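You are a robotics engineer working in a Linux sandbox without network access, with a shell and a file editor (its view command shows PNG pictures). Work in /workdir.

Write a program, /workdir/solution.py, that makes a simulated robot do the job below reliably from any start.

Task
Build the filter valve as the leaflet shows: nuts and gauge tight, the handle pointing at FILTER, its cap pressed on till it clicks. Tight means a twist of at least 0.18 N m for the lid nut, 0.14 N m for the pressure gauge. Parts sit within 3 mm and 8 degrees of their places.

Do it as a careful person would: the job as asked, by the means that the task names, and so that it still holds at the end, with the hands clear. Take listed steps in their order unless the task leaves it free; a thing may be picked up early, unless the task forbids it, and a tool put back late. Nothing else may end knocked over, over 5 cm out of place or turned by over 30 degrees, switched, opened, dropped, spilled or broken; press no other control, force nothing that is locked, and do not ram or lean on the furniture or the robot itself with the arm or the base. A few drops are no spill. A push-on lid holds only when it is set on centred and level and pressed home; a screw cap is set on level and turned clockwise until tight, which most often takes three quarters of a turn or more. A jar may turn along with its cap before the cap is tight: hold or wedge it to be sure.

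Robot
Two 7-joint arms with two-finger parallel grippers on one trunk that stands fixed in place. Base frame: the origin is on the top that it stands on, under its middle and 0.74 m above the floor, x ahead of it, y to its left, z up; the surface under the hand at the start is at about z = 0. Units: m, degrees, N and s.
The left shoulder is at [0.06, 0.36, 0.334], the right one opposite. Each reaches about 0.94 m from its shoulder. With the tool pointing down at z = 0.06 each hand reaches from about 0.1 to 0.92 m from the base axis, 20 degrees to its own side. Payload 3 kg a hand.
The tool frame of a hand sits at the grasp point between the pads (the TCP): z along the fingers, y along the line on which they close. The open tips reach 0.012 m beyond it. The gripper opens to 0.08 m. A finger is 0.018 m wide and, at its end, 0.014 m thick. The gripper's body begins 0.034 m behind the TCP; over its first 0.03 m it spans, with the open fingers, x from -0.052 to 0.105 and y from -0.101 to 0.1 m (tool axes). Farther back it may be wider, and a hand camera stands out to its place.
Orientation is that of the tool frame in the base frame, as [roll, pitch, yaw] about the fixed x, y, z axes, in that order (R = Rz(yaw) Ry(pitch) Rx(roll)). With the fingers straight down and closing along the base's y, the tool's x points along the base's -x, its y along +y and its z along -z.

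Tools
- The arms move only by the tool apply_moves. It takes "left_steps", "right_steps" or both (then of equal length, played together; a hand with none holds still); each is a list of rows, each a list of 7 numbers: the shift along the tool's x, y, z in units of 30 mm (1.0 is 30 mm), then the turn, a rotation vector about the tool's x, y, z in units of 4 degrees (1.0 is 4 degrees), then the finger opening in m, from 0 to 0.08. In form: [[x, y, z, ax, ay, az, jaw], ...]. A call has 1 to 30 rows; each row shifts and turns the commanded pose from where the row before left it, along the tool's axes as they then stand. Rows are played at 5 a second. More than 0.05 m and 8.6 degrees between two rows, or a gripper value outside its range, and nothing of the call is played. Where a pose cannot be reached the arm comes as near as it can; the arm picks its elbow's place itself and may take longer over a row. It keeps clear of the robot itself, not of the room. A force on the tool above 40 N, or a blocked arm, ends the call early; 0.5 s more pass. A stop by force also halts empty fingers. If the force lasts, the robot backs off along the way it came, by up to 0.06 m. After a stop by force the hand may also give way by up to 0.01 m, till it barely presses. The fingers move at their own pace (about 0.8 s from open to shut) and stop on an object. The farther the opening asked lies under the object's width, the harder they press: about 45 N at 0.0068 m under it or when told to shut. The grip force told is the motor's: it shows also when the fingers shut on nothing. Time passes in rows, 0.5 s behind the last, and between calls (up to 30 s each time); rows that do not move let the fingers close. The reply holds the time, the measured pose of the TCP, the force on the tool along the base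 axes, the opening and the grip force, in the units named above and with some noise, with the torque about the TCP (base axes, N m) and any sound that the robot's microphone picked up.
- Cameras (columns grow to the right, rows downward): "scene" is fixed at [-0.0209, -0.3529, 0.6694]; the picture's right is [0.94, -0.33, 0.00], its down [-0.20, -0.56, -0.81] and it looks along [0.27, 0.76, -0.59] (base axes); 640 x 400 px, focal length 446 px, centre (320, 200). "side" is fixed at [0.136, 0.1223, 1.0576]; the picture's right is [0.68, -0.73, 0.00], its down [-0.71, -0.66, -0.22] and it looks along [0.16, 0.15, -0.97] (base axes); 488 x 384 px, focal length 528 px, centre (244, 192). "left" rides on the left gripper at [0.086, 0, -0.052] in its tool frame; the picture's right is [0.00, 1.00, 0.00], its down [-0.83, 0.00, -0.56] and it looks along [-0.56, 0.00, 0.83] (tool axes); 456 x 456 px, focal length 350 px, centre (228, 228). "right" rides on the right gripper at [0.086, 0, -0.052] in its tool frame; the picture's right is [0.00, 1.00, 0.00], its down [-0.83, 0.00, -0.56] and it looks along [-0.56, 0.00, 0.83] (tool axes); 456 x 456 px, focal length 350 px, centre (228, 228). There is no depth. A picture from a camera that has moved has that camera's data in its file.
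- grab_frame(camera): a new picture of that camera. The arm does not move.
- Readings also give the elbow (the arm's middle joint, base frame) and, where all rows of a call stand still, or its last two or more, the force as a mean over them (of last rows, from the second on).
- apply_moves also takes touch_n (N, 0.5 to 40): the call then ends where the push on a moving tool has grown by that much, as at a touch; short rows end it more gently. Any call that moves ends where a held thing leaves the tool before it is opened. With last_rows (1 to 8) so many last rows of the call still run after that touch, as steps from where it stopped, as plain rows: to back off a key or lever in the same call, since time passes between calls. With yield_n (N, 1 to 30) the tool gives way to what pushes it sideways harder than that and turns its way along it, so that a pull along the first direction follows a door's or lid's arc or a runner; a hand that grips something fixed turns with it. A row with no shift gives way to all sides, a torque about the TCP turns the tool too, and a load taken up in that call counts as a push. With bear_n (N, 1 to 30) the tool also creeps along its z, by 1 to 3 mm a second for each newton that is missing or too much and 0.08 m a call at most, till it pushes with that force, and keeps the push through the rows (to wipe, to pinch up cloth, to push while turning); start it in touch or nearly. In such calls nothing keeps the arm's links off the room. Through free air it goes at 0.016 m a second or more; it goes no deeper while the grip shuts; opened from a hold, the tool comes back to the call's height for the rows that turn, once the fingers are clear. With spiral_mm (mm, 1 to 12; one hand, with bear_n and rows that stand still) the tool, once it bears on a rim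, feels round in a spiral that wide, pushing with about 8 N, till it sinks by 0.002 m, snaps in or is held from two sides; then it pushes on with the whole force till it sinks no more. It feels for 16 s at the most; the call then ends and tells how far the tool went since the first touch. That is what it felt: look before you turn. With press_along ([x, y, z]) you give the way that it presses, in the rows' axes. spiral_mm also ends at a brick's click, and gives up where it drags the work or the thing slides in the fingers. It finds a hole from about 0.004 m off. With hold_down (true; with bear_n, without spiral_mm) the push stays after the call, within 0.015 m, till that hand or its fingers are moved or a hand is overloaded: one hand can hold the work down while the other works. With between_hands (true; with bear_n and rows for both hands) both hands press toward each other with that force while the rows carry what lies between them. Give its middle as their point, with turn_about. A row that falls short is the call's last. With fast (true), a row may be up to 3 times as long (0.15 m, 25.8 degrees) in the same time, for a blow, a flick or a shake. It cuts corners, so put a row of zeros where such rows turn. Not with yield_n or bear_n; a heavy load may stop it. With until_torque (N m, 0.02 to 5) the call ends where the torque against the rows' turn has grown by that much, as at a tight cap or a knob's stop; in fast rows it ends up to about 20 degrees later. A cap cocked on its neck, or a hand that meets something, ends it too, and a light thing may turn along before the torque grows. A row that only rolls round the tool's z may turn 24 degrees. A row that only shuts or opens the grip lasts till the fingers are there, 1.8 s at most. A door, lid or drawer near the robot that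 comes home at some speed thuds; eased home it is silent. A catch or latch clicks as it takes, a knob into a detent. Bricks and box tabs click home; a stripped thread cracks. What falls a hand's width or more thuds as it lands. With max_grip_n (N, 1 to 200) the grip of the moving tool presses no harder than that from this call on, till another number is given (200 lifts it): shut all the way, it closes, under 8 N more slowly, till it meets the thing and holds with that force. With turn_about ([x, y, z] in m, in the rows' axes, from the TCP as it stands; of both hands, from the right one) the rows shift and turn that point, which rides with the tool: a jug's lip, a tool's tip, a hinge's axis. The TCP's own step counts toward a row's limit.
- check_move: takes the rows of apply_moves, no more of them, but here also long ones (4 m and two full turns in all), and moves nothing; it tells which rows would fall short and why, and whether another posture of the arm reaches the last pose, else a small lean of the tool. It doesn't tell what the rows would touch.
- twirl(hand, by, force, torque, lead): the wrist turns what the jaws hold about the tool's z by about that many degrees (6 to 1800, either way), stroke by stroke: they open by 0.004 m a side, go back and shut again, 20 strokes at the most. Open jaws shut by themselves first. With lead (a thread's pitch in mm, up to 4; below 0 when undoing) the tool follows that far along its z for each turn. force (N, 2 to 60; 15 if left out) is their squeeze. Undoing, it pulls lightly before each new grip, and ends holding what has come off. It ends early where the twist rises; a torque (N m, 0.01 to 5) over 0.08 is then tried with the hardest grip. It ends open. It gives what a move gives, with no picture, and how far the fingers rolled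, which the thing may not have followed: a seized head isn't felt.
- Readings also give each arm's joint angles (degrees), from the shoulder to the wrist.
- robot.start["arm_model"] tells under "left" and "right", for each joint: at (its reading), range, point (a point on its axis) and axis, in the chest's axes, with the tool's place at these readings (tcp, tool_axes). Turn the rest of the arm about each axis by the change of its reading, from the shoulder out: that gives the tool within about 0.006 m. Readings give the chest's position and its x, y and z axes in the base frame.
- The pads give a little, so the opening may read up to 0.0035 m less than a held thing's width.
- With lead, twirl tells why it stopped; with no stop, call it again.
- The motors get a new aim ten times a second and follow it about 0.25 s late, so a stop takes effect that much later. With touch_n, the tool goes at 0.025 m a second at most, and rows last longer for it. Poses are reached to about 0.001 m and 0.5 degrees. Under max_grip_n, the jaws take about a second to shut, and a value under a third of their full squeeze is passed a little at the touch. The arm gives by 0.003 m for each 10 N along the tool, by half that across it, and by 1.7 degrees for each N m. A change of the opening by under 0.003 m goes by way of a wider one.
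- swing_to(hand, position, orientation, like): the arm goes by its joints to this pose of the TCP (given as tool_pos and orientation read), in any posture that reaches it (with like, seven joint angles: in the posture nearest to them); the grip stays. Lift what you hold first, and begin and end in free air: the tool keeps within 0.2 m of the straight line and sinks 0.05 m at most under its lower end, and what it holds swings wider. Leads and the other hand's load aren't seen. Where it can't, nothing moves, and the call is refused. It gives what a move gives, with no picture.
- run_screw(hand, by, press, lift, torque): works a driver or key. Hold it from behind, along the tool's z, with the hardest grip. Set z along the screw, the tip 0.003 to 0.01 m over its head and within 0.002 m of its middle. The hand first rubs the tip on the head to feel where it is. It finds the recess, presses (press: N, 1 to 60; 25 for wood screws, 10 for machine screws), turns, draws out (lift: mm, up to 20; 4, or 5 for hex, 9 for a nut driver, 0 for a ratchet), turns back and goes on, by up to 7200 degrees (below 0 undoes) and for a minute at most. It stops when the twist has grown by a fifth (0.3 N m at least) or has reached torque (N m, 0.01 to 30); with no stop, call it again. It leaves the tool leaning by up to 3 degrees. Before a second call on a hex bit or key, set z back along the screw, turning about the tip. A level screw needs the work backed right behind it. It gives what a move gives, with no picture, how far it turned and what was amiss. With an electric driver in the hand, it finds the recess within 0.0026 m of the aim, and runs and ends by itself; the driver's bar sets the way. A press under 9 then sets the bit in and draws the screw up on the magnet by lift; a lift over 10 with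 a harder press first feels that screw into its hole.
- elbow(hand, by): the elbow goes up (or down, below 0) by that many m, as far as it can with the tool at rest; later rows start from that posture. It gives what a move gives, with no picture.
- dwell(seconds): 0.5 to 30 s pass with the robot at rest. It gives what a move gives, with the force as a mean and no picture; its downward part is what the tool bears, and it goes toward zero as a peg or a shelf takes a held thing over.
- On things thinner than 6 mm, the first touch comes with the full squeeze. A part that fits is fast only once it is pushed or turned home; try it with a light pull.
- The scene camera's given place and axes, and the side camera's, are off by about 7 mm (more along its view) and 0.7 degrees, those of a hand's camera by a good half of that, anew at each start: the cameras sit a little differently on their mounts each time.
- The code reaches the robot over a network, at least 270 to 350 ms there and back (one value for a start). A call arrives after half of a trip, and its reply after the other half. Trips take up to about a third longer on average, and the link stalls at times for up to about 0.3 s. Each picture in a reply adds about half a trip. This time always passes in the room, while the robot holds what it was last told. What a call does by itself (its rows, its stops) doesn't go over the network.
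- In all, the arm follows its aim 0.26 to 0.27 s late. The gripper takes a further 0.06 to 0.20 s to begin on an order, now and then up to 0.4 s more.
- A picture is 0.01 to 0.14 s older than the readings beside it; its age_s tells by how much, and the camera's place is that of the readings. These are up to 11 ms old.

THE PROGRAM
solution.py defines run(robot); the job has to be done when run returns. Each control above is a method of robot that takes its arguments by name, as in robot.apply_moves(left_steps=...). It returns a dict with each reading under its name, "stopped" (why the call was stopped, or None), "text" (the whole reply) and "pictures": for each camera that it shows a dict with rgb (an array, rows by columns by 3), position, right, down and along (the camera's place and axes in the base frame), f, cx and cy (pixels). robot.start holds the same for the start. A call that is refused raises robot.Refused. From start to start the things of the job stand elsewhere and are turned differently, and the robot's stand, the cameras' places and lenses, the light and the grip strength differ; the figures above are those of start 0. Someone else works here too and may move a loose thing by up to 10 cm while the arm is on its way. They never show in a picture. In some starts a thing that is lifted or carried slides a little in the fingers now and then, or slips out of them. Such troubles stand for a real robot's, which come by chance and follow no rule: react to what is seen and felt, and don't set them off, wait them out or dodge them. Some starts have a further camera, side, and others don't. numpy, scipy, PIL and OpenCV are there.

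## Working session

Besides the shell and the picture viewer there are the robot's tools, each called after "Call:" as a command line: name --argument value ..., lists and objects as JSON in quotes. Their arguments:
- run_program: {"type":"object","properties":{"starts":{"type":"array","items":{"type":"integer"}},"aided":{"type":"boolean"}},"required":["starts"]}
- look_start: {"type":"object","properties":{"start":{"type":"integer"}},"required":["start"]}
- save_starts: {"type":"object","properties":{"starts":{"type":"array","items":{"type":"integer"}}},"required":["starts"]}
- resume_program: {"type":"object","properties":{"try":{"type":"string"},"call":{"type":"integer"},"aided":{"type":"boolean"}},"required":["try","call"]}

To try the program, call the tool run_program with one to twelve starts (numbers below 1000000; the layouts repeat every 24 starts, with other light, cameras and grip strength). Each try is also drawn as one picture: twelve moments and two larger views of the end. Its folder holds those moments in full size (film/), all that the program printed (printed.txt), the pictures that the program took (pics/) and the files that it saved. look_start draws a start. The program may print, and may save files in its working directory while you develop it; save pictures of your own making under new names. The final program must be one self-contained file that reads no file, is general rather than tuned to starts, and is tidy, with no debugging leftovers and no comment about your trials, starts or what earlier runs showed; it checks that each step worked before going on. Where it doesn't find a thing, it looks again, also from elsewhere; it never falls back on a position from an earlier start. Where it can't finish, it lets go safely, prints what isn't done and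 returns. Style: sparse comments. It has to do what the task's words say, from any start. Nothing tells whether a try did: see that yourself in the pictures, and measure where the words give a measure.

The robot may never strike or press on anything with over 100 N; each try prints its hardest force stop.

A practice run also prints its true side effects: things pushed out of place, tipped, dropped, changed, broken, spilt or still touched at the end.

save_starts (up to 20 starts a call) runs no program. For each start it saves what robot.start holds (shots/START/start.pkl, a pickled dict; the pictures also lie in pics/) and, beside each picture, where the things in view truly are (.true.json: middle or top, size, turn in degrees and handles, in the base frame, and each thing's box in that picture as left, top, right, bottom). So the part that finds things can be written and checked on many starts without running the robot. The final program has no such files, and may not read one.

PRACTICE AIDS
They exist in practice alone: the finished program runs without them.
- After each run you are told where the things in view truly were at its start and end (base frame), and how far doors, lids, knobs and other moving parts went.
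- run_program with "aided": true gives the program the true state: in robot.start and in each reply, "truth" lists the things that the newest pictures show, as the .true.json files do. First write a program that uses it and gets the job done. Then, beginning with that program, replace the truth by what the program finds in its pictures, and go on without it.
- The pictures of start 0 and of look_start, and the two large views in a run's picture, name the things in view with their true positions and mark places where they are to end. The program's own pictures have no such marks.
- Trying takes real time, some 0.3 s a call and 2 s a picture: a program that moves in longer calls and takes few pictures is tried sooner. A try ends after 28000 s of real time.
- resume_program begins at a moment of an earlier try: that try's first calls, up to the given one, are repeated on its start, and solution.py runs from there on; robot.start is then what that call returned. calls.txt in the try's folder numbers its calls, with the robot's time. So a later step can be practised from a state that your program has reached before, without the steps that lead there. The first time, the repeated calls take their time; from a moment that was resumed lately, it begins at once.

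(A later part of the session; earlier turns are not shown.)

```bash
cd /workdir; cat src/00_head.py src/10_kin.py src/20_parts.py
```

```text
"""Builds the filter valve as its leaflet shows, with the left hand and its camera."""

from functools import cached_property

import cv2
import numpy as np
from scipy import linalg, ndimage
from scipy.spatial.transform import Rotation


# ---------------------------------------------------------------- geometry

def turn(axis, degrees):
    """Rotation matrices about x, y or z (0, 1, 2) for any array of angles."""
    a = np.radians(np.asarray(degrees, float))
    i, j = (axis + 1) % 3, (axis + 2) % 3
    m = np.zeros(a.shape + (3, 3))
    m[..., axis, axis] = 1
    m[..., i, i] = m[..., j, j] = np.cos(a)
    m[..., j, i] = np.sin(a)
    m[..., i, j] = -np.sin(a)
    return m


def wrap(angle, period=360.0):
    return (angle + period / 2) % period - period / 2


def heading(v):
    return float(np.degrees(np.arctan2(v[1], v[0])))


def unit(degrees):
    return turn(2, degrees)[..., 0]


def rotvec(m):
    return Rotation.from_matrix(m).as_rotvec(degrees=True)


def from_rotvec(v):
    return Rotation.from_rotvec(v, degrees=True).as_matrix()


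def tool_axes(yaw, lean=0.0, roll=0.0):
    """Fingers down with the camera toward `yaw`; lean tips the hand toward its camera, roll toward a finger."""
    return turn(2, yaw) @ turn(1, lean) @ turn(0, 180.0 + np.asarray(roll))


# ---------------------------------------------------------------- arm model

UPPER, CRANK, FOREARM, WRIST, FLANGE = 0.316, 0.0825, 0.384, 0.088, 0.207

# Balls round the links: (link, x, y, z, radius).
BALLS = np.array([
    (0, 0, 0, -0.30, 0.072), (0, 0, 0, -0.23, 0.064), (0, -0.08, 0, -0.28, 0.08),
    (1, 0, 0, -0.16, 0.058), (1, 0, -0.03, -0.09, 0.06), (1, 0, -0.07, 0, 0.06), (1, 0, 0, 0, 0.058),
    (2, 0, 0.07, 0, 0.06), (2, 0, 0.03, 0.09, 0.06), (2, 0, 0, 0.16, 0.058),
    (3, 0, 0, 0.22, 0.058), (3, 0.045, 0.03, 0.275, 0.058),
    (4, 0, 0.055, 0, 0.056), (4, 0, -0.055, 0, 0.056), (4, -0.04, -0.03, 0.045, 0.058), (4, -0.0825, 0, 0.1, 0.058),
    (5, 0, 0, -0.225, 0.058), (5, 0, 0.045, -0.16, 0.04), (5, 0, 0.08, -0.09, 0.035), (5, 0, 0.075, 0, 0.055),
    (6, 0, 0, 0, 0.052), (6, -0.088, 0, -0.035, 0.048), (6, -0.088, 0, 0.02, 0.048),
    (7, 0, 0, -0.125, 0.047), (7, 0.09, 0, -0.058, 0.02), (7, -0.035, 0, -0.065, 0.02), (7, 0, 0, -0.005, 0.018),
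    *[(7, 0, y, z, 0.03) for y in (-0.075, -0.025, 0.025, 0.075) for z in (-0.062, -0.1)]])
BALL_LINK, BALL_AT, BALL_RADIUS = BALLS[:, 0].astype(int), BALLS[:, 1:4], BALLS[:, 4]
TRUNK, LIMB = BALL_LINK <= 2, BALL_LINK >= 5


class Kinematics:
    def __init__(self, start, hand):
        model = start["arm_model"][hand]
        self.shoulder = np.array(model["point"][0]) + start["chest position"]
        self.limits = np.array(model["range"], float)
        side = np.sign(model["axis"][0][2])
        self.sign = np.array([side, 1, side, 1, side, 1, side])

    def frames(self, q):
        """Origins and axes of the stand, the six links and the tool."""
        a = np.asarray(q, float) * self.sign
        axes = [np.broadcast_to(np.eye(3), a.shape[:-1] + (3, 3))]
        for joint in range(7):
            axes.append(axes[-1] @ turn(1 if joint % 2 else 2, a[..., joint]))
        shoulder = np.broadcast_to(self.shoulder, a.shape[:-1] + (3,))
        elbow = shoulder + axes[3] @ [CRANK, 0, UPPER]
        wrist = elbow + axes[4] @ [-CRANK, 0, FOREARM]
        tcp = wrist + axes[6] @ [-WRIST, 0, FLANGE]
        return np.stack([shoulder] * 4 + [elbow, wrist, wrist, tcp], -2), np.stack(axes, -3)

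    def tool(self, q):
        origins, axes = self.frames(q)
        return origins[..., 7, :], axes[..., 7, :, :]

    def balls(self, q):
        origins, axes = self.frames(q)
        return origins[..., BALL_LINK, :] + (axes[..., BALL_LINK, :, :] @ BALL_AT[..., None])[..., 0]

    def slack(self, q):
        return np.minimum(q - self.limits[:, 0], self.limits[:, 1] - q)

    def postures(self, p, R, step=4.0):
        """All joint angles that give this tool pose, sampled along the last joint."""
        q7 = np.arange(self.limits[6, 0] + step / 2, self.limits[6, 1], step) * self.sign[6]
        R6 = R @ turn(2, -q7)
        reach = p - R6 @ [-WRIST, 0, FLANGE] - self.shoulder
        l1, l2 = np.hypot(UPPER, CRANK), np.hypot(FOREARM, CRANK)
        found = []
        with np.errstate(invalid="ignore"):
            bend = np.arccos(((reach ** 2).sum(1) - l1 ** 2 - l2 ** 2) / (2 * l1 * l2))
            q4 = np.degrees(np.arctan(CRANK / UPPER) + np.arctan(CRANK / FOREARM) + bend)
            v4 = turn(1, -q4) @ [CRANK, 0, UPPER] + [-CRANK, 0, FOREARM]
            v6 = np.einsum("nij,ni->nj", R6, reach)
            spread = np.arccos(v4[:, 2] / np.hypot(v6[:, 0], v6[:, 2]))
            for way in (-1, 1):
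                q6 = wrap(np.degrees(way * spread - np.arctan2(v6[:, 0], v6[:, 2])) - 70) + 70
                u = np.einsum("nij,nj->ni", turn(1, q6), v6)
                q5 = wrap(np.degrees(np.arctan2(0, v4[:, 0]) - np.arctan2(u[:, 1], u[:, 0])))
                R3 = R6 @ turn(1, -q6) @ turn(2, -q5) @ turn(1, -q4)
                for s in (-1, 1):
                    q1 = np.degrees(np.arctan2(s * R3[:, 1, 2], s * R3[:, 0, 2]))
                    q2 = s * np.degrees(np.arccos(R3[:, 2, 2]))
                    q3 = np.degrees(np.arctan2(s * R3[:, 2, 1], -s * R3[:, 2, 0]))
                    found.append(np.stack([q1, q2, q3, q4, q5, q6, q7], 1) * self.sign)
            found = np.concatenate(found)
            return found[(self.slack(found) > 0).all(1)]

    def follow(self, q, p, R, steps=6):
        """Carry postures to a nearby pose with the least joint motion; also tells which of them arrive."""
        q = np.array(q, float)
        for left in [*range(steps, 0, -1), 1, 1]:
            origins, axes = self.frames(q)
            tcp = origins[:, 7]
            joint = np.stack([axes[:, k + 1, :, 1 if k % 2 else 2] for k in range(7)], 1) * self.sign[:, None]
            J = np.concatenate([np.cross(joint, tcp[:, None] - origins[:, 1:]), 0.2 * joint], 2)
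            miss = np.c_[p - tcp, 0.2 * np.radians(rotvec(R @ axes[:, 7].transpose(0, 2, 1)))]
            push = np.linalg.solve(J.transpose(0, 2, 1) @ J + 1e-5 * np.eye(6), miss[..., None] / left)
            q = q + np.degrees(J @ push)[..., 0]
        return q, np.linalg.norm(miss, axis=1) < 0.002


def ball_gap(a, b, use_a=slice(None), use_b=slice(None)):
    apart = np.linalg.norm(a[..., use_a, None, :] - b[..., None, use_b, :], axis=-1)
    return (apart - BALL_RADIUS[use_a, None] - BALL_RADIUS[use_b]).min((-1, -2))


# ---------------------------------------------------------------- the parts

class Shape:
    """A part in its own frame (given in mm): upright cylinders, and the circles and lines that show as edges."""

    def __init__(self, solids, rims=(), lines=(), sides=()):
        self.solids = self.opaque = np.array(solids, float).reshape(-1, 5) / 1000
        self.sides = np.array(sides, float).reshape(-1, 5) / 1000
        points, tangents = [np.zeros((0, 3))], [np.zeros((0, 3))]
        for x, y, r, z in rims:
            angles = np.linspace(0, 360, int(np.clip(4 * r, 20, 110)), endpoint=False)
            points.append([x, y, z] + r * unit(angles))
            tangents.append(unit(angles + 90))
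        for x0, y0, x1, y1, z in lines:
            run = np.array([x1 - x0, y1 - y0, 0.0])
            share = np.linspace(0.1, 0.9, max(3, int(np.linalg.norm(run) / 2)))
            points.append([x0, y0, z] + share[:, None] * run)
            tangents.append(np.tile(run / np.linalg.norm(run), (len(share), 1)))
        self.points, self.tangents = np.vstack(points) / 1000, np.vstack(tangents)
        self.radius = (np.hypot(*self.solids[:, :2].T) + self.solids[:, 2]).max()
        self.height = self.solids[:, 4].max()

    @property
    def footprint(self):
        """Points round the part's outline, at the level of its foot."""
        return np.vstack([[x, y, 0] + r * unit(np.linspace(0, 360, int(400 * r) + 5, endpoint=False))
                          for x, y, r in np.unique(self.solids[:, :3], axis=0)])

    def edges(self, eye):
        """Edge points and their directions as seen from `eye`, with the cylinders' outlines."""
        points, tangents = [self.points], [self.tangents]
        for x, y, r, z0, z1 in self.sides:
            toward = eye[:2] - [x, y]
            far = np.linalg.norm(toward)
            if far > 2 * r:
                heights = np.arange(z0 + 0.001, z1, 0.0015)[:, None] * [0, 0, 1]
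                for way in (-1, 1):
                    points.append([x, y, 0] + r * unit(heading(toward) + way * np.degrees(np.arccos(r / far))) + heights)
                    tangents.append(np.tile([0.0, 0, 1], (len(heights), 1)))
        return np.vstack(points), np.vstack(tangents)


class Assembly(Shape):
    """The body together with the parts that have been fitted to it."""

    def __init__(self, fitted=()):
        super().__init__(BODY_SOLIDS, BODY_RIMS)
        for kind, at in fitted:
            shape, at = SHAPES[kind], np.array(at) / 1000
            shift = np.array([at[0], at[1], 0, at[2], at[2]])
            self.solids = self.opaque = np.vstack([self.solids, shape.solids + shift])
            self.sides = np.vstack([self.sides, shape.sides + shift])
            self.points = np.vstack([self.points, shape.points + at])
            self.tangents = np.vstack([self.tangents, shape.tangents])
        self.height = self.solids[:, 4].max()


class Coil(Shape):
    def __init__(self, r, wire, pitch, top, turns):
        super().__init__([(0, 0, r + wire, 0, top + wire)])
        self.wire, self.angles = wire / 1000, np.linspace(-360 * turns, 0, int(60 * turns))
        self.middle = (r * unit(self.angles) + (top + pitch * self.angles / 360)[:, None] * [0, 0, 1]) / 1000
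        self.along = unit(self.angles + 90) + [0, 0, pitch / (2 * np.pi * r)]
        self.opaque = np.zeros((0, 5))

    def edges(self, eye):
        """The outlines of the wire's end turns, where they stand against the background."""
        out = np.cross(self.along, eye - self.middle)
        out *= self.wire / np.linalg.norm(out, axis=1, keepdims=True)
        facing = unit(self.angles) @ unit(heading(eye))
        top, bottom = self.angles > -355, self.angles < self.angles[0] + 355
        outer, inner = (top & (facing < 0.2)) | (bottom & (facing > 0.2)), top & (facing > 0.3)
        return (np.vstack([(self.middle + out)[outer], (self.middle - out)[inner]]),
                np.vstack([self.along[outer], self.along[inner]]))


def outline(corners, z):
    return [(*a, *b, z) for a, b in zip(corners, corners[1:] + corners[:1])]


def mirrored(half):
    return half + [(-x, y) for x, y in reversed(half) if x]


def ring(r, hole, h):
    return Shape([(0, 0, r, 0, h)], [(0, 0, r - 0.1, 0.5), (0, 0, r, h - 0.4), (0, 0, hole, h)])


def spokes():
    for angle in range(90, 450, 72):
        out, across = unit(angle)[:2], unit(angle + 90)[:2]
        for way in (-2.6, 2.6):
            yield (*(13 * out + way * across), *(46 * out + way * across), 5)


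# The gauge post, the lid's FILTER mark and the handle's tip all lie toward -y.
STUDS = [(59.25, -41.47), (-59.25, -41.47), (-46.47, 55.39), (46.47, 55.39)]
POST = (0, -102.4)
PORTS = [(72, 0), (-72, 0), (0, 72)]
BODY_SOLIDS = ([(0, 0, 60, 0, 66), (*POST, 10.8, 25, 61.5), (*POST, 4.5, 0, 68.5), (0, -80, 10, 25, 46)]
               + [(*s, 12.4, 54, 66) for s in STUDS] + [(*s, 4, 0, 82) for s in STUDS]
               + [(*p, 24, 0, 48) for p in PORTS])
BODY_RIMS = ([(0, 0, 59.9, 66.1), (0, 0, 55.1, 66.1), (*POST, 10.8, 61.5), (*POST, 3.9, 68.5)]
             + [(*s, 12.36, 66) for s in STUDS] + [(*s, 3.2, 82) for s in STUDS])
SECTOR = [(17.5, 9, 42, 22.3, 8.5), (42, 22.3, 47.5, 0, 8.5), (21, 7, 41, 17.5, 15.5)]
HANDLE_OUTLINE = mirrored([(0, -33.8), (15, -12), (15, 14), (9, 25.5), (9.8, 81), (4, 88)])

SHAPES = {
    "gasket": Shape([(0, 0, 53.3, 0, 5), (0, 0, 11, 0, 17)],
                    [(0, 0, 53.1, 5), (0, 0, 47.1, 5), (0, 0, 10.9, 17), (0, 0, 4.2, 17)], spokes()),
    "rotor": Shape([(0, 0, 51.3, 0, 8.5), (0, 0, 16.5, 0, 23), (0, 0, 8, 0, 94), (0, 0, 2.5, 0, 100.5)],
                   [(0, 0, 51.2, 8.5), (0, 0, 16.4, 23)],
                   [(x0 * x, y0 * y, x1 * x, y1 * y, z) for x0, y0, x1, y1, z in SECTOR for x in (-1, 1) for y in (-1, 1)],
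                   [(0, 0, 7.7, 30, 74)]),
    "seat": ring(17, 9.6, 8),
    "collar": ring(21.3, 8.2, 8),
    "spring": Coil(12.9, 1.4, 4.0, 17.8, 4),
    "lid": Shape([(0, 0, 60.7, 0, 14), (0, 0, 24.5, 0, 56)] + [(*s, 12.4, 6, 14) for s in STUDS],
                 [(0, 0, 60.6, 14), (0, 0, 24.4, 56), (0, 0, 8.4, 56)]
                 + [(*s, r, 14) for s in STUDS for r in (12.4, 4.55)]),
    "nut": Shape([(0, 0, 12.4, 0, 16)], [(0, 0, 12.2, 16), (0, 0, 4.3, 16), (0, 0, 6.2, 16)]),
    "gauge": Shape([(0, 0, 21, 11, 30), (0, 0, 12, 0, 11)], [(0, 0, 19.4, 30.2)], sides=[(0, 0, 21, 12, 28)]),
    "handle": Shape([(0, 0, 15, 0, 18), (0, -17, 9, 0, 18)] + [(0, y, 9, 0, 18) for y in range(20, 81, 12)],
                    lines=outline(HANDLE_OUTLINE, 17.8) + outline(mirrored([(5.6, -8.5), (5.6, 8.5)]), 18)
                    + outline(mirrored([(0, -29.7), (5.3, -19.3)]), 18)),
    "cap": Shape([(0, 0, 12.3, 0, 11.5)], [(0, 0, 12.3, 0.3), (0, 0, 11.7, 11.4)], sides=[(0, 0, 12.3, 0, 10)]),
}


# The turn after which a part looks the same again; the round ones are left out.
PERIODS = {"body": 360, "gasket": 72, "rotor": 180, "spring": 360, "lid": 360, "handle": 360}


class Part:
    def __init__(self, kind, xy, yaw=0.0):
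        self.kind, self.shape = kind, Assembly() if kind == "body" else SHAPES[kind]
        self.p, self.R = np.array([xy[0], xy[1], 0.0]), turn(2, yaw)
        self.freedom, self.score = [0, 1, 5] if kind in PERIODS else [0, 1], 0.0

    @property
    def yaw(self):
        return heading(self.R[:, 0])

    def at(self, x=0.0, y=0.0, z=0.0):
        """The place of a point given in the part's own mm."""
        return self.p + self.R @ [x, y, z] / 1000

    def cylinders(self):
        s = self.shape.solids
        return np.c_[self.p[:2] + s[:, :2] @ self.R[:2, :2].T, s[:, 2], s[:, 3:] + self.p[2]]
```

```bash
cd /workdir; cat src/30_vision.py src/35_find.py
```

```text
# ---------------------------------------------------------------- measuring in pictures

CAMERA_AT = np.array([0.0866, 0.0, -0.0524])
CAMERA_ALONG = np.array([-0.562, 0.0, 0.827])


def ramp(value, zero, one):
    return np.clip((value - zero) / (one - zero), 0, 1)


class Shot:
    """A picture of the hand camera; `mount` is the shared correction of its given place (mm, degrees)."""

    def __init__(self, picture, mount, gap):
        self.rgb, self.mount, self.gap = np.asarray(picture["rgb"]), mount, gap
        self.image = cv2.GaussianBlur((self.rgb / 255.0).astype(np.float32) ** 0.7, (0, 0), 0.7)
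        self.f, self.centre = picture["f"], np.array([picture["cx"], picture["cy"]]) - 0.5
        u, _, vt = np.linalg.svd(np.array([picture["right"], picture["down"], picture["along"]], float).T)
        self.given = np.array(picture["position"], float), u @ vt
        right = np.array([0.0, 1.0, 0.0])
        axes = self.given[1] @ np.array([right, np.cross(CAMERA_ALONG, right), CAMERA_ALONG])
        self.tool = self.given[0] - axes @ CAMERA_AT, axes

    def camera(self):
        eye, axes = self.given
        return eye + axes @ self.mount[:3] / 1000, axes @ from_rotvec(self.mount[3:])

    def project(self, points):
        eye, axes = self.camera()
        seen = (points - eye) @ axes
        return seen[..., :2] / np.maximum(seen[..., 2:], 1e-3) * self.f + self.centre

    def on_level(self, pixels, z):
        eye, axes = self.camera()
        xy = (np.asarray(pixels, float) - self.centre) / self.f
        rays = np.concatenate([xy, np.ones(xy.shape[:-1] + (1,))], -1) @ axes.T
        return eye + rays * ((z - eye[2]) / np.minimum(rays[..., 2], -1e-3))[..., None]

    def sample(self, pixels, image=None):
        pixels = np.asarray(pixels, np.float32)
        return cv2.remap(self.image if image is None else image, pixels[..., 0], pixels[..., 1],
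                         cv2.INTER_LINEAR, borderMode=cv2.BORDER_REPLICATE)

    @cached_property
    def colours(self):
        """How much each pixel is of each colour, judged against the mat round it."""
        log = np.log(cv2.GaussianBlur(self.rgb.astype(np.float32), (0, 0), 0.7) + 6)
        green, warm, light = log[..., 1] - (log[..., 0] + log[..., 2]) / 2, log[..., 0] - log[..., 2], log.mean(2)
        sure = (green > 0.07) & (abs(warm - 0.05) < 0.3)
        if sure.sum() > 2000:
            green, warm = green - np.median(green[sure]) + 0.125, warm - np.median(warm[sure])
        plain = ramp(abs(warm), 0.3, 0.17)
        mat, grey = plain * ramp(green, 0.055, 0.095), plain * ramp(green, 0.095, 0.055)
        light -= ndimage.uniform_filter(light * mat, 101) / (ndimage.uniform_filter(mat, 101) + 1e-4)
        found = {"white": plain * ramp(green, 0.12, 0.08) * ramp(light, 0.15, 0.35), "dark": grey * ramp(light, 0.4, 0.2),
                 "red": ramp(warm, 0.25, 0.45) * ramp(green, 0.05, -0.04), "blue": ramp(warm, -0.25, -0.45),
                 "yellow": ramp(warm, 0.3, 0.5) * ramp(green, 0.04, 0.11), "brass": ramp(warm, 0.05, 0.25),
                 "mat": mat * ramp(light, 0.45, 0.3), "grey": ramp(green, 0.11, 0.06) * ramp(light, -0.3, 0.0) * plain}
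        found["dull"] = np.maximum(plain * ramp(light, 0.4, 0.2), ramp(light, -0.2, -0.5))
        found["other"] = plain * np.maximum(grey, ramp(abs(light), 0.15, 0.4))
        return found

    @cached_property
    def open_view(self):
        """A picture that is 1 where the table can be seen past the fingers."""
        pixels = np.stack(np.meshgrid(*map(np.arange, self.rgb.shape[1::-1])), -1)
        return self.shows(self.on_level(pixels.reshape(-1, 2), 0.0)).reshape(pixels.shape[:2]).astype(np.float32)

    def shows(self, points, others=()):
        """Which points lie in the picture and behind neither a finger nor one of the other parts."""
        pixels = self.project(points)
        clear = ((pixels > 5) & (pixels < np.array(self.rgb.shape[1::-1]) - 6)).all(-1)
        eye = self.camera()[0]
        origin, axes = self.tool
        start, run = (eye - origin) @ axes, (points - eye) @ axes + 1e-12
        for side in (-1, 1):
            for half, inner, outer, back, front in ((0.0105, -0.0005, 0.017, -0.013, 0.0135),
                                                    (0.0125, 0.003, 0.032, -0.05, -0.008)):
                corners = np.array([[-half, side * (self.gap / 2 + inner), back],
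                                    [half, side * (self.gap / 2 + outer), front]])
                cuts = (corners[:, None] - start) / run
                clear &= cuts.min(0).max(-1) > np.minimum(cuts.max(0).min(-1), 1.0)
        for other in others:
            clear &= ~hidden((points - other.p) @ other.R, (eye - other.p) @ other.R, other.shape.solids, 0.002)
        return clear


def hidden(points, eye, solids, grow):
    """Whether the line of sight to each point passes through an upright cylinder."""
    run = (eye - points)[:, None]
    off = points[:, None, :2] - solids[:, :2]
    a, b = (run[..., :2] ** 2).sum(-1) + 1e-12, (off * run[..., :2]).sum(-1)
    root = b * b - a * ((off ** 2).sum(-1) - (solids[:, 2] + grow) ** 2)
    half = np.sqrt(np.maximum(root, 0))
    low, high = [(z - points[:, None, 2]) / run[..., 2] for z in (solids[:, 3] - grow, solids[:, 4] + grow)]
    enter = np.maximum(np.maximum((-b - half) / a, np.minimum(low, high)), 0)
    return ((root > 0) & (enter < np.minimum((-b + half) / a, np.maximum(low, high)))).any(1)


def visible_edges(shot, part, others=()):
    """The part's edge points in view (own frame), their pixels and the edges' normals in the picture."""
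    eye = (shot.camera()[0] - part.p) @ part.R
    points, tangents = part.shape.edges(eye)
    keep = ~hidden(points, eye, part.shape.opaque, -0.0007) & shot.shows(part.p + points @ part.R.T, others)
    points, tangents = points[keep], tangents[keep]
    pixels = shot.project(part.p + points @ part.R.T)
    along = shot.project(part.p + (points + 1e-4 * tangents) @ part.R.T) - pixels
    return points, pixels, along[:, ::-1] * [1, -1] / (np.linalg.norm(along, axis=1, keepdims=True) + 1e-12)


def find_edges(shot, pixels, normals, reach):
    """Offset and strength of the likeliest edge within `reach` pixels along each normal."""
    steps = np.arange(-reach - 1, reach + 1.01, 0.25)
    profile = shot.sample(pixels[:, None] + normals[:, None] * steps[:, None])
    slope = np.linalg.norm(profile[:, 4:] - profile[:, :-4], axis=2)
    slope = ndimage.gaussian_filter1d(slope, 1.0, axis=1, mode="nearest")
    steps = steps[3:-3]
    before, middle, after = slope[:, :-2], slope[:, 1:-1], slope[:, 2:]
    peaks = np.where((middle >= after) & (middle > before), middle, 0)
    best = np.arange(len(pixels)), np.argmax(peaks * np.exp(-0.5 * (steps / reach) ** 2), 1)
    bend = np.minimum(before[best] - 2 * middle[best] + after[best], -1e-9)
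    return steps[best[1]] + np.clip(0.125 * (before[best] - after[best]) / bend, -0.25, 0.25), peaks[best]


def square(span, step, axes=np.eye(3)[:2]):
    ticks = np.arange(-int(span / step), int(span / step) + 1) * step
    return np.stack(np.meshgrid(ticks, ticks), -1).reshape(-1, 2) @ axes


def search(shot, part, shifts, turns=(np.eye(3),), others=(), pivot=0.0):
    """Shift the part, and turn it about a point of its axis, to where its edges best match the picture."""
    p, R = part.p, part.R
    step = np.linalg.norm(shifts[1] - shifts[0]) * shot.f / np.linalg.norm(shot.given[0] - p)
    soft = cv2.GaussianBlur(shot.image, (0, 0), max(0.5, 0.4 * step))
    best = (-1.0, p, R)
    for change in turns:
        part.R = R @ change
        part.p = p + pivot * (R - part.R)[:, 2]
        points, _, normals = visible_edges(shot, part, others)
        if len(points) < 12:
            continue
        thin = slice(None, None, 1 + len(points) // 260)
        pixels = shot.project(part.p + shifts[:, None] + points[thin] @ part.R.T)
        across, along = (np.linalg.norm(shot.sample(pixels + way, soft) - shot.sample(pixels - way, soft), axis=2)
                         for way in (normals[thin], normals[thin, ::-1] * [1, -1]))
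        score = np.sqrt(np.clip(across - 1.5 * along, 0, 0.25)).mean(1)
        if score.max() > best[0]:
            best = (score.max(), part.p + shifts[score.argmax()], part.R)
    _, part.p, part.R = best


def fit(shots, part, free, others=(), reaches=(3, 2, 1.5, 1.2), frame=None, calibrate=False):
    """Refine the part's pose on its edges. `free` lists shifts (0-2) and turns (3-5) along `frame`'s axes.

    Returns the share of edge points that lie on an edge in the pictures."""
    frame = np.eye(3) if frame is None else frame
    free, mount = list(free), shots[0].mount
    p, R, first_mount = part.p, part.R, mount.copy()

    def place(x):
        change = np.zeros(6)
        change[free] = x[:len(free)]
        part.p, part.R = p + frame @ change[:3] / 1000, from_rotvec(frame @ change[3:]) @ R
        if calibrate:
            mount[:] = first_mount + x[len(free):]

    def misses(x):
        place(x)
        return np.concatenate([((shot.project(part.p + points @ part.R.T) - goals) * normals).sum(1)
                               for shot, points, goals, normals in marks])

    x = np.zeros(len(free) + 6 * calibrate)
    for reach in reaches:
        marks, strengths = [], []
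        for shot in shots:
            points, pixels, normals = visible_edges(shot, part, others)
            if len(points):
                offsets, strength = find_edges(shot, pixels, normals, reach)
                marks.append((shot, points, pixels + normals * offsets[:, None], normals))
                strengths.append(strength)
        if sum(map(len, strengths)) < 12:
            return 0.0
        trust = np.clip((np.concatenate(strengths) - 0.012) / 0.035, 0, 1)
        miss = misses(x)
        J = np.stack([(misses(x + 0.01 * e) - miss) / 0.01 for e in np.eye(len(x))], 1)
        move = np.zeros(len(x))
        for _ in range(5):
            weight = trust / (1 + ((miss + J @ move) / (reach / 3)) ** 2)
            move = -np.linalg.solve(J.T @ (weight[:, None] * J) + 0.05 * np.eye(len(x)), J.T @ (weight * miss))
        x += move
        miss = misses(x)
    return float(np.mean((abs(miss) < 0.9) * trust))


# ---------------------------------------------------------------- finding things

COUNTS = {"body": 1, "lid": 1, "rotor": 1, "gasket": 1, "handle": 1, "gauge": 1, "collar": 1, "seat": 2, "cap": 1,
          "nut": 4, "spring": 1}

# Rings round a part's axis (radii and height in mm) and the colour that each has from above.
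LOOKS = {
    "body": [("dark", 0, 58, 55), ("mat", 115, 125, 55)],
    "lid": [("dark", 0, 58, 14), ("mat", 66, 76, 14)],
    "rotor": [("white", 18, 48, 8), ("mat", 56, 66, 8)],
    "gasket": [("red", 48.5, 52, 5), ("mat", 58, 66, 5)],
    "handle": [("blue", 10.5, 13.5, 18), ("dull", 0, 4, 18), ("mat", 22, 32, 18)],
    "gauge": [("white", 0, 8, 30), ("white", 8, 17, 30), ("mat", 27, 35, 30)],
    "collar": [("white", 11, 19, 8), ("dull", 0, 5, 8), ("mat", 25, 31, 8)],
    "seat": [("yellow", 11, 15.5, 8), ("dull", 0, 5, 8), ("mat", 21, 27, 8)],
    "cap": [("red", 0, 10, 11), ("mat", 17, 24, 11)],
    "nut": [("grey", 7.5, 10.5, 16), ("brass", 0, 5.5, 16), ("mat", 18, 25, 16)],
    "spring": [("other", 10, 15, 12), ("dull", 0, 8, 12), ("mat", 21, 27, 12)],
}


def likely_places(shot, kind, step=0.002):
    """Places where the picture has the part's colours, with a score from 0 to 1."""
    ticks = np.arange(-0.3, 0.3, step)
    plane = np.stack(np.meshgrid(ticks, ticks, [0.0]), -1)[:, :, 0] + shot.on_level(shot.centre, 0.0)
    score = 1.0
    for colour, inner, outer, z in LOOKS[kind]:
        pixels = shot.project(plane + [0, 0, z / 1000])
        seen = shot.sample(pixels, shot.open_view)
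        reach = np.arange(-outer // 2, outer // 2 + 2) * step * 1000
        radius = np.hypot(*np.meshgrid(reach[abs(reach) <= outer], reach[abs(reach) <= outer]))
        band = ((radius >= inner) & (radius <= outer)).astype(np.float32)
        share, part = (cv2.filter2D(m, -1, band / band.sum()) for m in (seen, seen * shot.sample(pixels, shot.colours[colour])))
        score = score * part / np.maximum(share, 0.6 if colour == "mat" else 0.9)
    peaks = (score > 0.2) & (score == ndimage.maximum_filter(score, 15))
    return sorted(zip(score[peaks], plane[peaks]), key=lambda peak: -peak[0])


def settle(shot, part, span, others=()):
    """Match a part of any turn near its supposed place; returns the quality of the fit."""
    if part.kind != "handle":
        search(shot, part, square(span, max(0.001, span / 30)), others=others)
        fit([shot], part, [0, 1], others)
    if part.kind in PERIODS:
        turns = np.arange(0, PERIODS[part.kind], 30 if part.kind == "spring" else 2.5)
        solids = part.shape.solids
        tops = (solids[:, None, [0, 1, 4]] + 0.7 * solids[:, None, 2:3] * unit(np.arange(0, 360, 45))).reshape(-1, 3)
        tops = part.p + tops @ (part.R @ turn(2, turns)).transpose(0, 2, 1)
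        bare = np.where(shot.shows(tops.reshape(-1, 3)).reshape(len(turns), -1),
                        shot.sample(shot.project(tops), shot.colours["mat"]), 0.1).mean(1)
        turns = turns[bare < bare.min() + 0.04] if part.kind in ("body", "lid", "handle") else turns
        search(shot, part, square(span if part.kind == "handle" else 0.0015, 0.0015), turn(2, turns), others)
    return fit([shot], part, part.freedom, others)


def sightings(shot, kinds):
    """Parts that a picture from above seems to show, each with a score from its colours and its edges."""
    found = []
    for kind in kinds:
        for score, place in likely_places(shot, kind)[:COUNTS[kind] + 2]:
            part = Part(kind, place)
            part.score = score * settle(shot, part, 0.014 if kind in ("body", "lid") else 0.003)
            found.append(part)
    return found


def choose(candidates, wanted, chosen=()):
    """Add the best candidates of each kind that do not overlap what is already chosen."""
    chosen = list(chosen)
    for part in sorted(candidates, key=lambda part: -part.score):
        taken = np.vstack([c.cylinders() for c in chosen] + [np.zeros((0, 5))])
        free = np.linalg.norm(taken[:, :2] - part.p[:2], axis=1) > taken[:, 2] + 0.6 * part.shape.solids[0, 2]
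        if free.all() and part.score > 0.25 and sum(c.kind == part.kind for c in chosen) < wanted[part.kind]:
            chosen.append(part)
    return chosen


def obstacle_heights(shots, parts, grid, cell):
    """Heights of whatever else stands on the table: the leaflet slopes away, the rest is taken as upright."""
    def seen(colour):
        return np.max([shot.sample(shot.project(grid), shot.open_view * cv2.blur(shot.colours[colour], (5, 5)))
                       for shot in shots], axis=0)

    def patches(colour, size):
        return ndimage.binary_dilation(ndimage.binary_opening(seen(colour) > 0.6, np.ones((size, size))), np.ones((11, 5)))

    free = (seen("mat") > 0.5) | (grid[..., 0] < 0.2)
    for x, y, r, _, top in (cylinder for part in parts for cylinder in part.cylinders()):
        free |= np.hypot(grid[..., 0] - x, grid[..., 1] - y) < r + 0.006 + 0.2 * top
    taken = ndimage.binary_opening(~free, np.ones((2, 2)))
    along = grid[..., 0] - np.maximum.accumulate(np.where(taken, -1.0, grid[..., 0]), axis=0)
    bulk = ndimage.maximum_filter(ndimage.distance_transform_edt(taken) * cell, 13)
    leaflet = patches("grey", 2) & ~patches("brass", 7)
    upright = np.where(bulk < 0.04, 1.5 * bulk + 0.01, 0.125 * ~leaflet)
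    return np.where(taken, np.clip(np.maximum(1.4 * along, upright), 0, 0.27), 0)
```

```bash
cd /workdir; cat src/40_arm.py
```

```text
# ---------------------------------------------------------------- room and motion

def box_points(x, y, z, spacing=0.011):
    """Points on the sides and the front face of a box in the tool frame."""
    grid = np.meshgrid(*[np.linspace(a, b, int(np.ceil(abs(b - a) / s)) + 1)
                         for (a, b), s in zip((x, y, z), (spacing, spacing, 2 * spacing))])
    points = np.stack(grid, -1).reshape(-1, 3)
    return points[np.isin(points[:, 0], x) | np.isin(points[:, 1], y) | (points[:, 2] == max(z))]


PALM = np.vstack([box_points((-0.031, 0.031), (-0.101, 0.101), (-0.078, -0.034)),
                  box_points((-0.052, -0.04), (-0.019, 0.019), (-0.08, -0.04)),
                  box_points((0.072, 0.107), (-0.015, 0.015), (-0.07, -0.036))])


def finger_points(gap):
    tip = box_points((-0.009, 0.009), (gap / 2, gap / 2 + 0.014), (-0.008, 0.012), 0.009)
    shank = box_points((-0.011, 0.011), (gap / 2 + 0.01, gap / 2 + 0.026), (-0.034, -0.02))
    one = np.vstack([tip, shank])
    return np.vstack([one, one * [1, -1, 1]])


class Room:
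    """What the arm has to keep clear of: the parts, and a height map of everything else on the table."""

    CELL = 0.008
    LOW, HIGH = np.array([-0.2, -0.6, 0.0]), np.array([0.88, 1.1, 0.4])
    # The trunk, which leans back, as upright cylinders.
    MAST = np.array([(x, 0, 0.04, 0, 0.11) for x in (-0.05, 0, 0.035)]
                    + [(-0.03 * k, 0, 0.025, 0, 0.16 + 0.15 * k) for k in range(7)])

    def __init__(self):
        self.parts = []
        ticks = [np.arange(a, b, self.CELL) for a, b in zip(self.LOW, self.HIGH)]
        self.grid = np.stack(np.meshgrid(*ticks[:2], [0.0], indexing="ij"), -1)[:, :, 0]
        self.levels = ticks[2]
        self.set_heights(np.where(self.grid[..., 0] > 0.5, 0.27, 0.12))

    def set_heights(self, heights):
        solid = (heights[..., None] > 0) & (self.levels <= heights[..., None])
        self.field = ((ndimage.distance_transform_edt(~solid) - ndimage.distance_transform_edt(solid))
                      * self.CELL - self.CELL / 2).astype(np.float32)

    def clearance(self, points, skip=()):
        """Distance of each point from the nearest obstacle other than the table, up to 0.15 m."""
        flat = points.reshape(-1, 3).astype(np.float32)
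        gap = ndimage.map_coordinates(self.field, (flat - self.LOW).T / self.CELL, order=1, mode="nearest")
        gap = np.minimum(gap + np.maximum(flat[:, 2] - self.HIGH[2], 0), 0.15)
        low, high = flat.min(0) - 0.15, flat.max(0) + 0.15
        for x, y, r, _, top in np.vstack([self.MAST] + [p.cylinders() for p in self.parts if p not in skip]).tolist():
            if low[0] < x < high[0] and low[1] < y < high[1] and top > low[2]:
                out, up = np.hypot(flat[:, 0] - x, flat[:, 1] - y) - r, flat[:, 2] - top
                gap = np.minimum(gap, np.where((out > 0) & (up > 0), np.hypot(out, up), np.maximum(out, up)))
        return gap.reshape(points.shape[:-1])


class Trouble(Exception):
    """A step did not work as it should."""


class OutOfReach(Trouble):
    pass


class Missing(Trouble):
    pass


class BodyMoved(Trouble):
    pass


class Journey:
    """Finds postures to swing through on the way to a goal, clear of the room and with the hand about upright."""

    def __init__(self, arm, goal):
        self.arm, self.kin, self.need = arm, arm.kin, 0.04
        self.ends = np.array([arm.q, goal])
        self.places, (self.own, self.room) = arm.kin.tool(self.ends)[0], arm.gaps(self.ends)

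    def margins(self, q):
        """How much more clearance than needed the postures have; near the ends of the way less is needed."""
        own, room = self.arm.gaps(q)
        away = np.linalg.norm(self.kin.tool(q)[0][..., None, :] - self.places, axis=-1)
        need = (np.minimum(self.room - 0.004, 0.8 * self.room) + 0.25 * away).min(-1).clip(max=self.need)
        return np.stack([own - min(0.015, self.own.min() - 0.003), room - need], -1)

    def clear(self, a, b):
        q = np.linspace(a, b, int(abs(b - a).max() / 3) + 3)
        return self.margins(q).min() > 0 and self.kin.tool(q)[1][:, 2, 2].max() < -0.6

    def length(self, a, b):
        return max(abs(b - a)[:6].max(), 0.4 * abs(b - a)[6], 200 * np.linalg.norm(np.subtract(*self.kin.tool([a, b])[0])))

    def branch(self, tree, toward, count):
        """A new leaf: straight above the root at first, later a random one that tends up and to the other end."""
        if count < 3:
            p, R = self.kin.tool(tree[0][0])
            return tree[0] + [self.kin.follow(tree[0], p + [0, 0, 0.06 * (count + 1)], R)[0][0]]
        dice = self.arm.dice
        stem = tree[dice.integers(len(tree))]
        leaves = stem[-1] + dice.normal(size=(max(4, 400 // count), 7)) * dice.uniform(6, 30)
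        p, R = self.kin.tool(leaves)
        merit = (np.minimum(p[:, 2], 0.26) - 0.4 * R[:, 2, 2] - np.linalg.norm(leaves - toward, axis=1) / 1000
                 - (self.kin.slack(leaves).min(1) < 4))
        return stem + [leaves[merit.argmax()]]

    def explore(self):
        if self.clear(*self.ends):
            return list(self.ends)
        trees = [[[end]] for end in self.ends]
        for count in range(500):
            side = count % 2
            new = self.branch(trees[side], self.ends[1 - side], count // 2)
            if self.kin.slack(new[-1]).min() < 3 or not self.clear(*new[-2:]):
                continue
            trees[side].append(new)
            for near in sorted(trees[1 - side], key=lambda way: np.linalg.norm(way[-1] - new[-1]))[:3]:
                if self.clear(new[-1], near[-1]):
                    return self.shorten(near + new[::-1] if side else new + near[::-1])
        return None

    def shorten(self, way, longest=np.inf):
        short = [way[0]]
        while len(way) > 1:
            way = way[next(k for k in range(len(way) - 1, 0, -1)
                           if k == 1 or (self.length(way[0], way[k]) < longest and self.clear(way[0], way[k]))):]
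            short.append(way[0])
        return short

    def faults(self, q):
        p, R = self.kin.tool(q)
        height = p[..., 2] + R[..., 2, :] @ self.arm.load.mean(0)
        return np.concatenate([40 * (R @ self.arm.upward)[..., :2], 70 * (height[..., None] - 0.07),
                               1200 * np.minimum(self.margins(q) - 0.014, 0), 2 * np.minimum(self.kin.slack(q) - 7, 0)], -1)

    def level_out(self, way):
        """Bend a way toward carrying the load upright and low."""
        q = np.vstack([np.linspace(a, b, int(self.length(a, b) / 8) + 2)[:-1] for a, b in zip(way, way[1:])] + [way[-1]])
        spring = np.kron(np.diff(np.eye(len(q)), 1, axis=0), np.diag([0.6] * 6 + [0.25]))
        for damping in np.linspace(0.2, 2, 10 if len(q) > 2 else 0):
            f = self.faults(q[1:-1, None] + 0.5 * np.eye(8, 7, -1))
            J = np.vstack([linalg.block_diag(*((f[:, 1:] - f[:, :1]) / 0.5).transpose(0, 2, 1)), spring[:, 7:-7]])
            step = np.linalg.solve(J.T @ J + damping * np.eye(J.shape[1]), J.T @ np.r_[f[:, 0].ravel(), spring @ q.ravel()])
            q[1:-1] -= step.reshape(-1, 7) / max(1, abs(step).max() / 5)
        return list(q)

    def way(self):
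        best = way = self.explore()
        if way and len(self.arm.load):
            self.need = 0.03
            for _ in range(5):
                way = self.level_out(way)
                if all(self.clear(a, b) for a, b in zip(way, way[1:])):
                    best = self.shorten(way, 26)
                way = self.shorten(way, 15)
        return best


class Arm:
    def __init__(self, robot, hand, state, room):
        self.robot, self.hand, self.state, self.room = robot, hand, state, room
        self.kin = Kinematics(robot.start, hand)
        self.aim, self.jaw = self.pose, 0.08
        self.mount = np.zeros(6)
        self.other = None
        self.load, self.upward = np.zeros((0, 3)), None
        self.dice = np.random.default_rng(0)

    def read(self, name):
        return np.array(self.state[f"{self.hand}_{name}"], float)

    @property
    def pose(self):
        return self.read("tool_pos"), Rotation.from_euler("xyz", self.read("orientation"), degrees=True).as_matrix()

    @property
    def q(self):
        return self.read("joint angles")

    @property
    def gap(self):
        return float(self.read("finger_gap"))

    def call(self, control, **arguments):
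        reply = getattr(self.robot, control)(**arguments)
        self.state.update(reply)
        return reply

    def shot(self):
        picture = self.robot.grab_frame(camera=self.hand)["pictures"][self.hand]
        return Shot(picture, self.mount, self.gap)

    def rows(self, stops):
        """Rows through the given (place, axes, opening) stops, from the commanded pose on."""
        rows, (p0, R0) = [], self.aim
        for p, R, jaw in stops:
            rows.append([*(R0.T @ (p - p0) / 0.03).tolist(), *(rotvec(R0.T @ R) / 4).tolist(), float(jaw)])
            p0, R0 = p, R
        return {f"{self.hand}_steps": rows}

    def play(self, stops, **guards):
        """Play the stops; returns why the call was stopped, if it was."""
        for first in range(0, len(stops), 30):
            batch, start = stops[first:first + 30], self.aim
            stopped = self.call("apply_moves", **self.rows(batch), **guards)["stopped"]
            self.aim, self.jaw = batch[-1][:2], batch[-1][2]
            if stopped or guards.keys() & {"bear_n", "yield_n"}:
                self.aim = self.pose
                if np.linalg.norm(rotvec(start[1].T @ batch[-1][1])) < 0.1 and "yield_n" not in guards:
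                    self.aim = self.aim[0], start[1]
            if stopped:
                return stopped
        return None

    def path(self, p, R=None, step=0.02, jaw=None, ease=True, start=None):
        """Stops along a straight line that slow down toward its end."""
        p0, R0 = start or self.aim
        p, R = np.asarray(p, float), R0 if R is None else R
        twist = rotvec(R0.T @ R)
        count = max(np.linalg.norm(p - p0) / step, np.linalg.norm(twist) / 7, 1)
        if ease and np.linalg.norm(p - p0) > 0.004:
            shares = np.sin(np.linspace(0, np.pi / 2, int(np.ceil(1.6 * count)) + 3)[1:])
        else:
            shares = np.linspace(0, 1, int(np.ceil(count - 1e-6)) + 1)[1:]
        return [(p0 + s * (p - p0), R0 @ from_rotvec(s * twist), self.jaw if jaw is None else jaw) for s in shares]

    def line(self, p, R=None, step=0.02, jaw=None, ease=True, **guards):
        return self.play(self.path(p, R, step, jaw, ease), **guards)

    def move(self, *way, **settings):
        """A line that nothing should stop."""
        if self.line(*way, **settings):
            raise Trouble("the arm was stopped on its way")

    def draw_back(self, distance, step=0.012):
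        p, R = self.aim
        self.move(p - distance * R[:, 2], step=step)

    def grip(self, jaw, force=200):
        return self.play([(*self.aim, jaw)] * 2, max_grip_n=force)

    def can_follow(self, *poses):
        reply = self.robot.check_move(**self.rows([(p, R, self.jaw) for p, R in poses]))
        return "fall short" not in reply["text"]

    def gaps(self, q, hand=True):
        """Clearance of postures from the robot itself and from the room."""
        balls = self.kin.balls(q)
        own = np.minimum(ball_gap(balls, balls, LIMB, TRUNK) - 0.042,
                         ball_gap(balls, self.other.kin.balls(self.other.q), ~TRUNK))
        links = (BALL_LINK > 2) & ((BALL_LINK < 7) | (BALL_AT[:, 2] < -0.11))
        points, radii = balls[..., links, :], BALL_RADIUS[links]
        if hand:
            p, R = self.kin.tool(q)
            carried = np.vstack([PALM[::5], finger_points(self.gap)[::4], self.load])
            points = np.concatenate([points, p[..., None, :] + carried @ np.swapaxes(R, -1, -2)], -2)
            radii = np.r_[radii, np.zeros(len(carried))]
        return own, (np.minimum(self.room.clearance(points), points[..., 2]) - radii).min(-1)

    def swing(self, start, goal, longest=60.0):
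        """Swing from posture to posture in legs, short enough to keep the arm on the checked way."""
        span = abs(goal - start)[:6].max()
        if span <= longest:
            p, R = self.kin.tool(goal)
            try:
                reply = self.call("swing_to", hand=self.hand, position=p.tolist(), like=goal.tolist(),
                                  orientation=Rotation.from_matrix(R).as_euler("xyz", degrees=True).tolist())
                self.aim = self.pose if reply["stopped"] else (p, R)
                if reply["stopped"]:
                    raise Trouble("the arm was stopped on its way")
                return True
            except self.robot.Refused:
                if span < 5:
                    return False
        stops = np.linspace(start, goal, max(2, int(np.ceil(span / longest))) + 1)
        return all(self.swing(a, b) for a, b in zip(stops, stops[1:]))

    def travel(self, goal):
        way = Journey(self, goal).way()
        return way is not None and all(self.swing(a, b) for a, b in zip(way, way[1:]))

    def plans(self, options, opening, skip=(), floor=0.0008):
        """Rank (poses, cost) options: swing to the first pose, then go through the others by rows."""
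        places, axes = (np.array([[pose[k] for pose in poses] for poses, _ in options]) for k in (0, 1))
        hand = np.vstack([PALM, finger_points(opening)])
        wanted = np.r_[np.full(len(PALM), 0.016), np.full(len(hand) - len(PALM), 0.008)]
        points = places[:, :, None] + hand @ np.swapaxes(axes, -1, -2)
        spare = np.where(points[..., 2] < floor, -9, self.room.clearance(points, skip) / wanted).min((1, 2)).clip(max=1)
        costs = np.array([cost for _, cost in options]) + 3 * (1 - spare) ** 2 + 4 * (spare < 0.25)
        found, tried = [], 0
        for k in np.argsort(costs):
            if tried >= 24 or (tried >= 6 and costs[k] > min(f[0] for f in found) + 0.5):
                break
            first = self.kin.postures(places[k, 0], axes[k, 0]) if spare[k] > 0.05 else []
            if not len(first):
                continue
            chain, good = [first], True
            for p, R in options[k][0][1:]:
                q, arrived = self.kin.follow(chain[-1], p, R)
                chain, good = chain + [q], good & arrived
            chain = np.array(chain)
            own, room = (gap.min(0) for gap in self.gaps(chain, hand=False))
            slack = self.kin.slack(chain).min((0, 2))
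            good &= (slack > 3) & (own > 0.004) & (room > 0.01)
            cost = (costs[k] + 1.5 * np.clip(1 - slack / 20, 0, 1) ** 2 + 1.5 * np.clip(1 - own / 0.04, 0, 1) ** 2
                    + 2 * np.clip(1 - room / 0.06, 0, 1) ** 2 + np.linalg.norm(chain[:2] - first, axis=2).max(0) / 80
                    + np.linalg.norm((first - self.q) * [1, 1, 1, 1, 1, 1, 0.4], axis=1) / 500
                    + (first[:, 1] / 110) ** 4 + 0.5 * (first[:, 2] / 120) ** 2)
            chosen = []
            for i in np.flatnonzero(good)[np.argsort(cost[good])]:
                if len(chosen) < 3 and all(abs(first[i] - first[j]).max() > 40 for j in chosen):
                    chosen.append(i)
                    found.append((cost[i], k, first[i]))
            tried += bool(chosen)
        return sorted(found, key=lambda f: f[0])

    def approach(self, options, opening, **limits):
        """Go to the first pose of the best option that the arm can carry out; returns that option's poses."""
        for _, k, posture in self.plans(options, opening, **limits)[:12]:
            poses = options[k][0]
            if self.travel(posture):
                self.aim = poses[0]
                if len(poses) == 1 or self.can_follow(*poses[1:]):
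                    return poses
        raise OutOfReach("no way for the arm to get there")


def descent(p, R, back):
    return [(p - back * R[:, 2], R), (p, R)]
```

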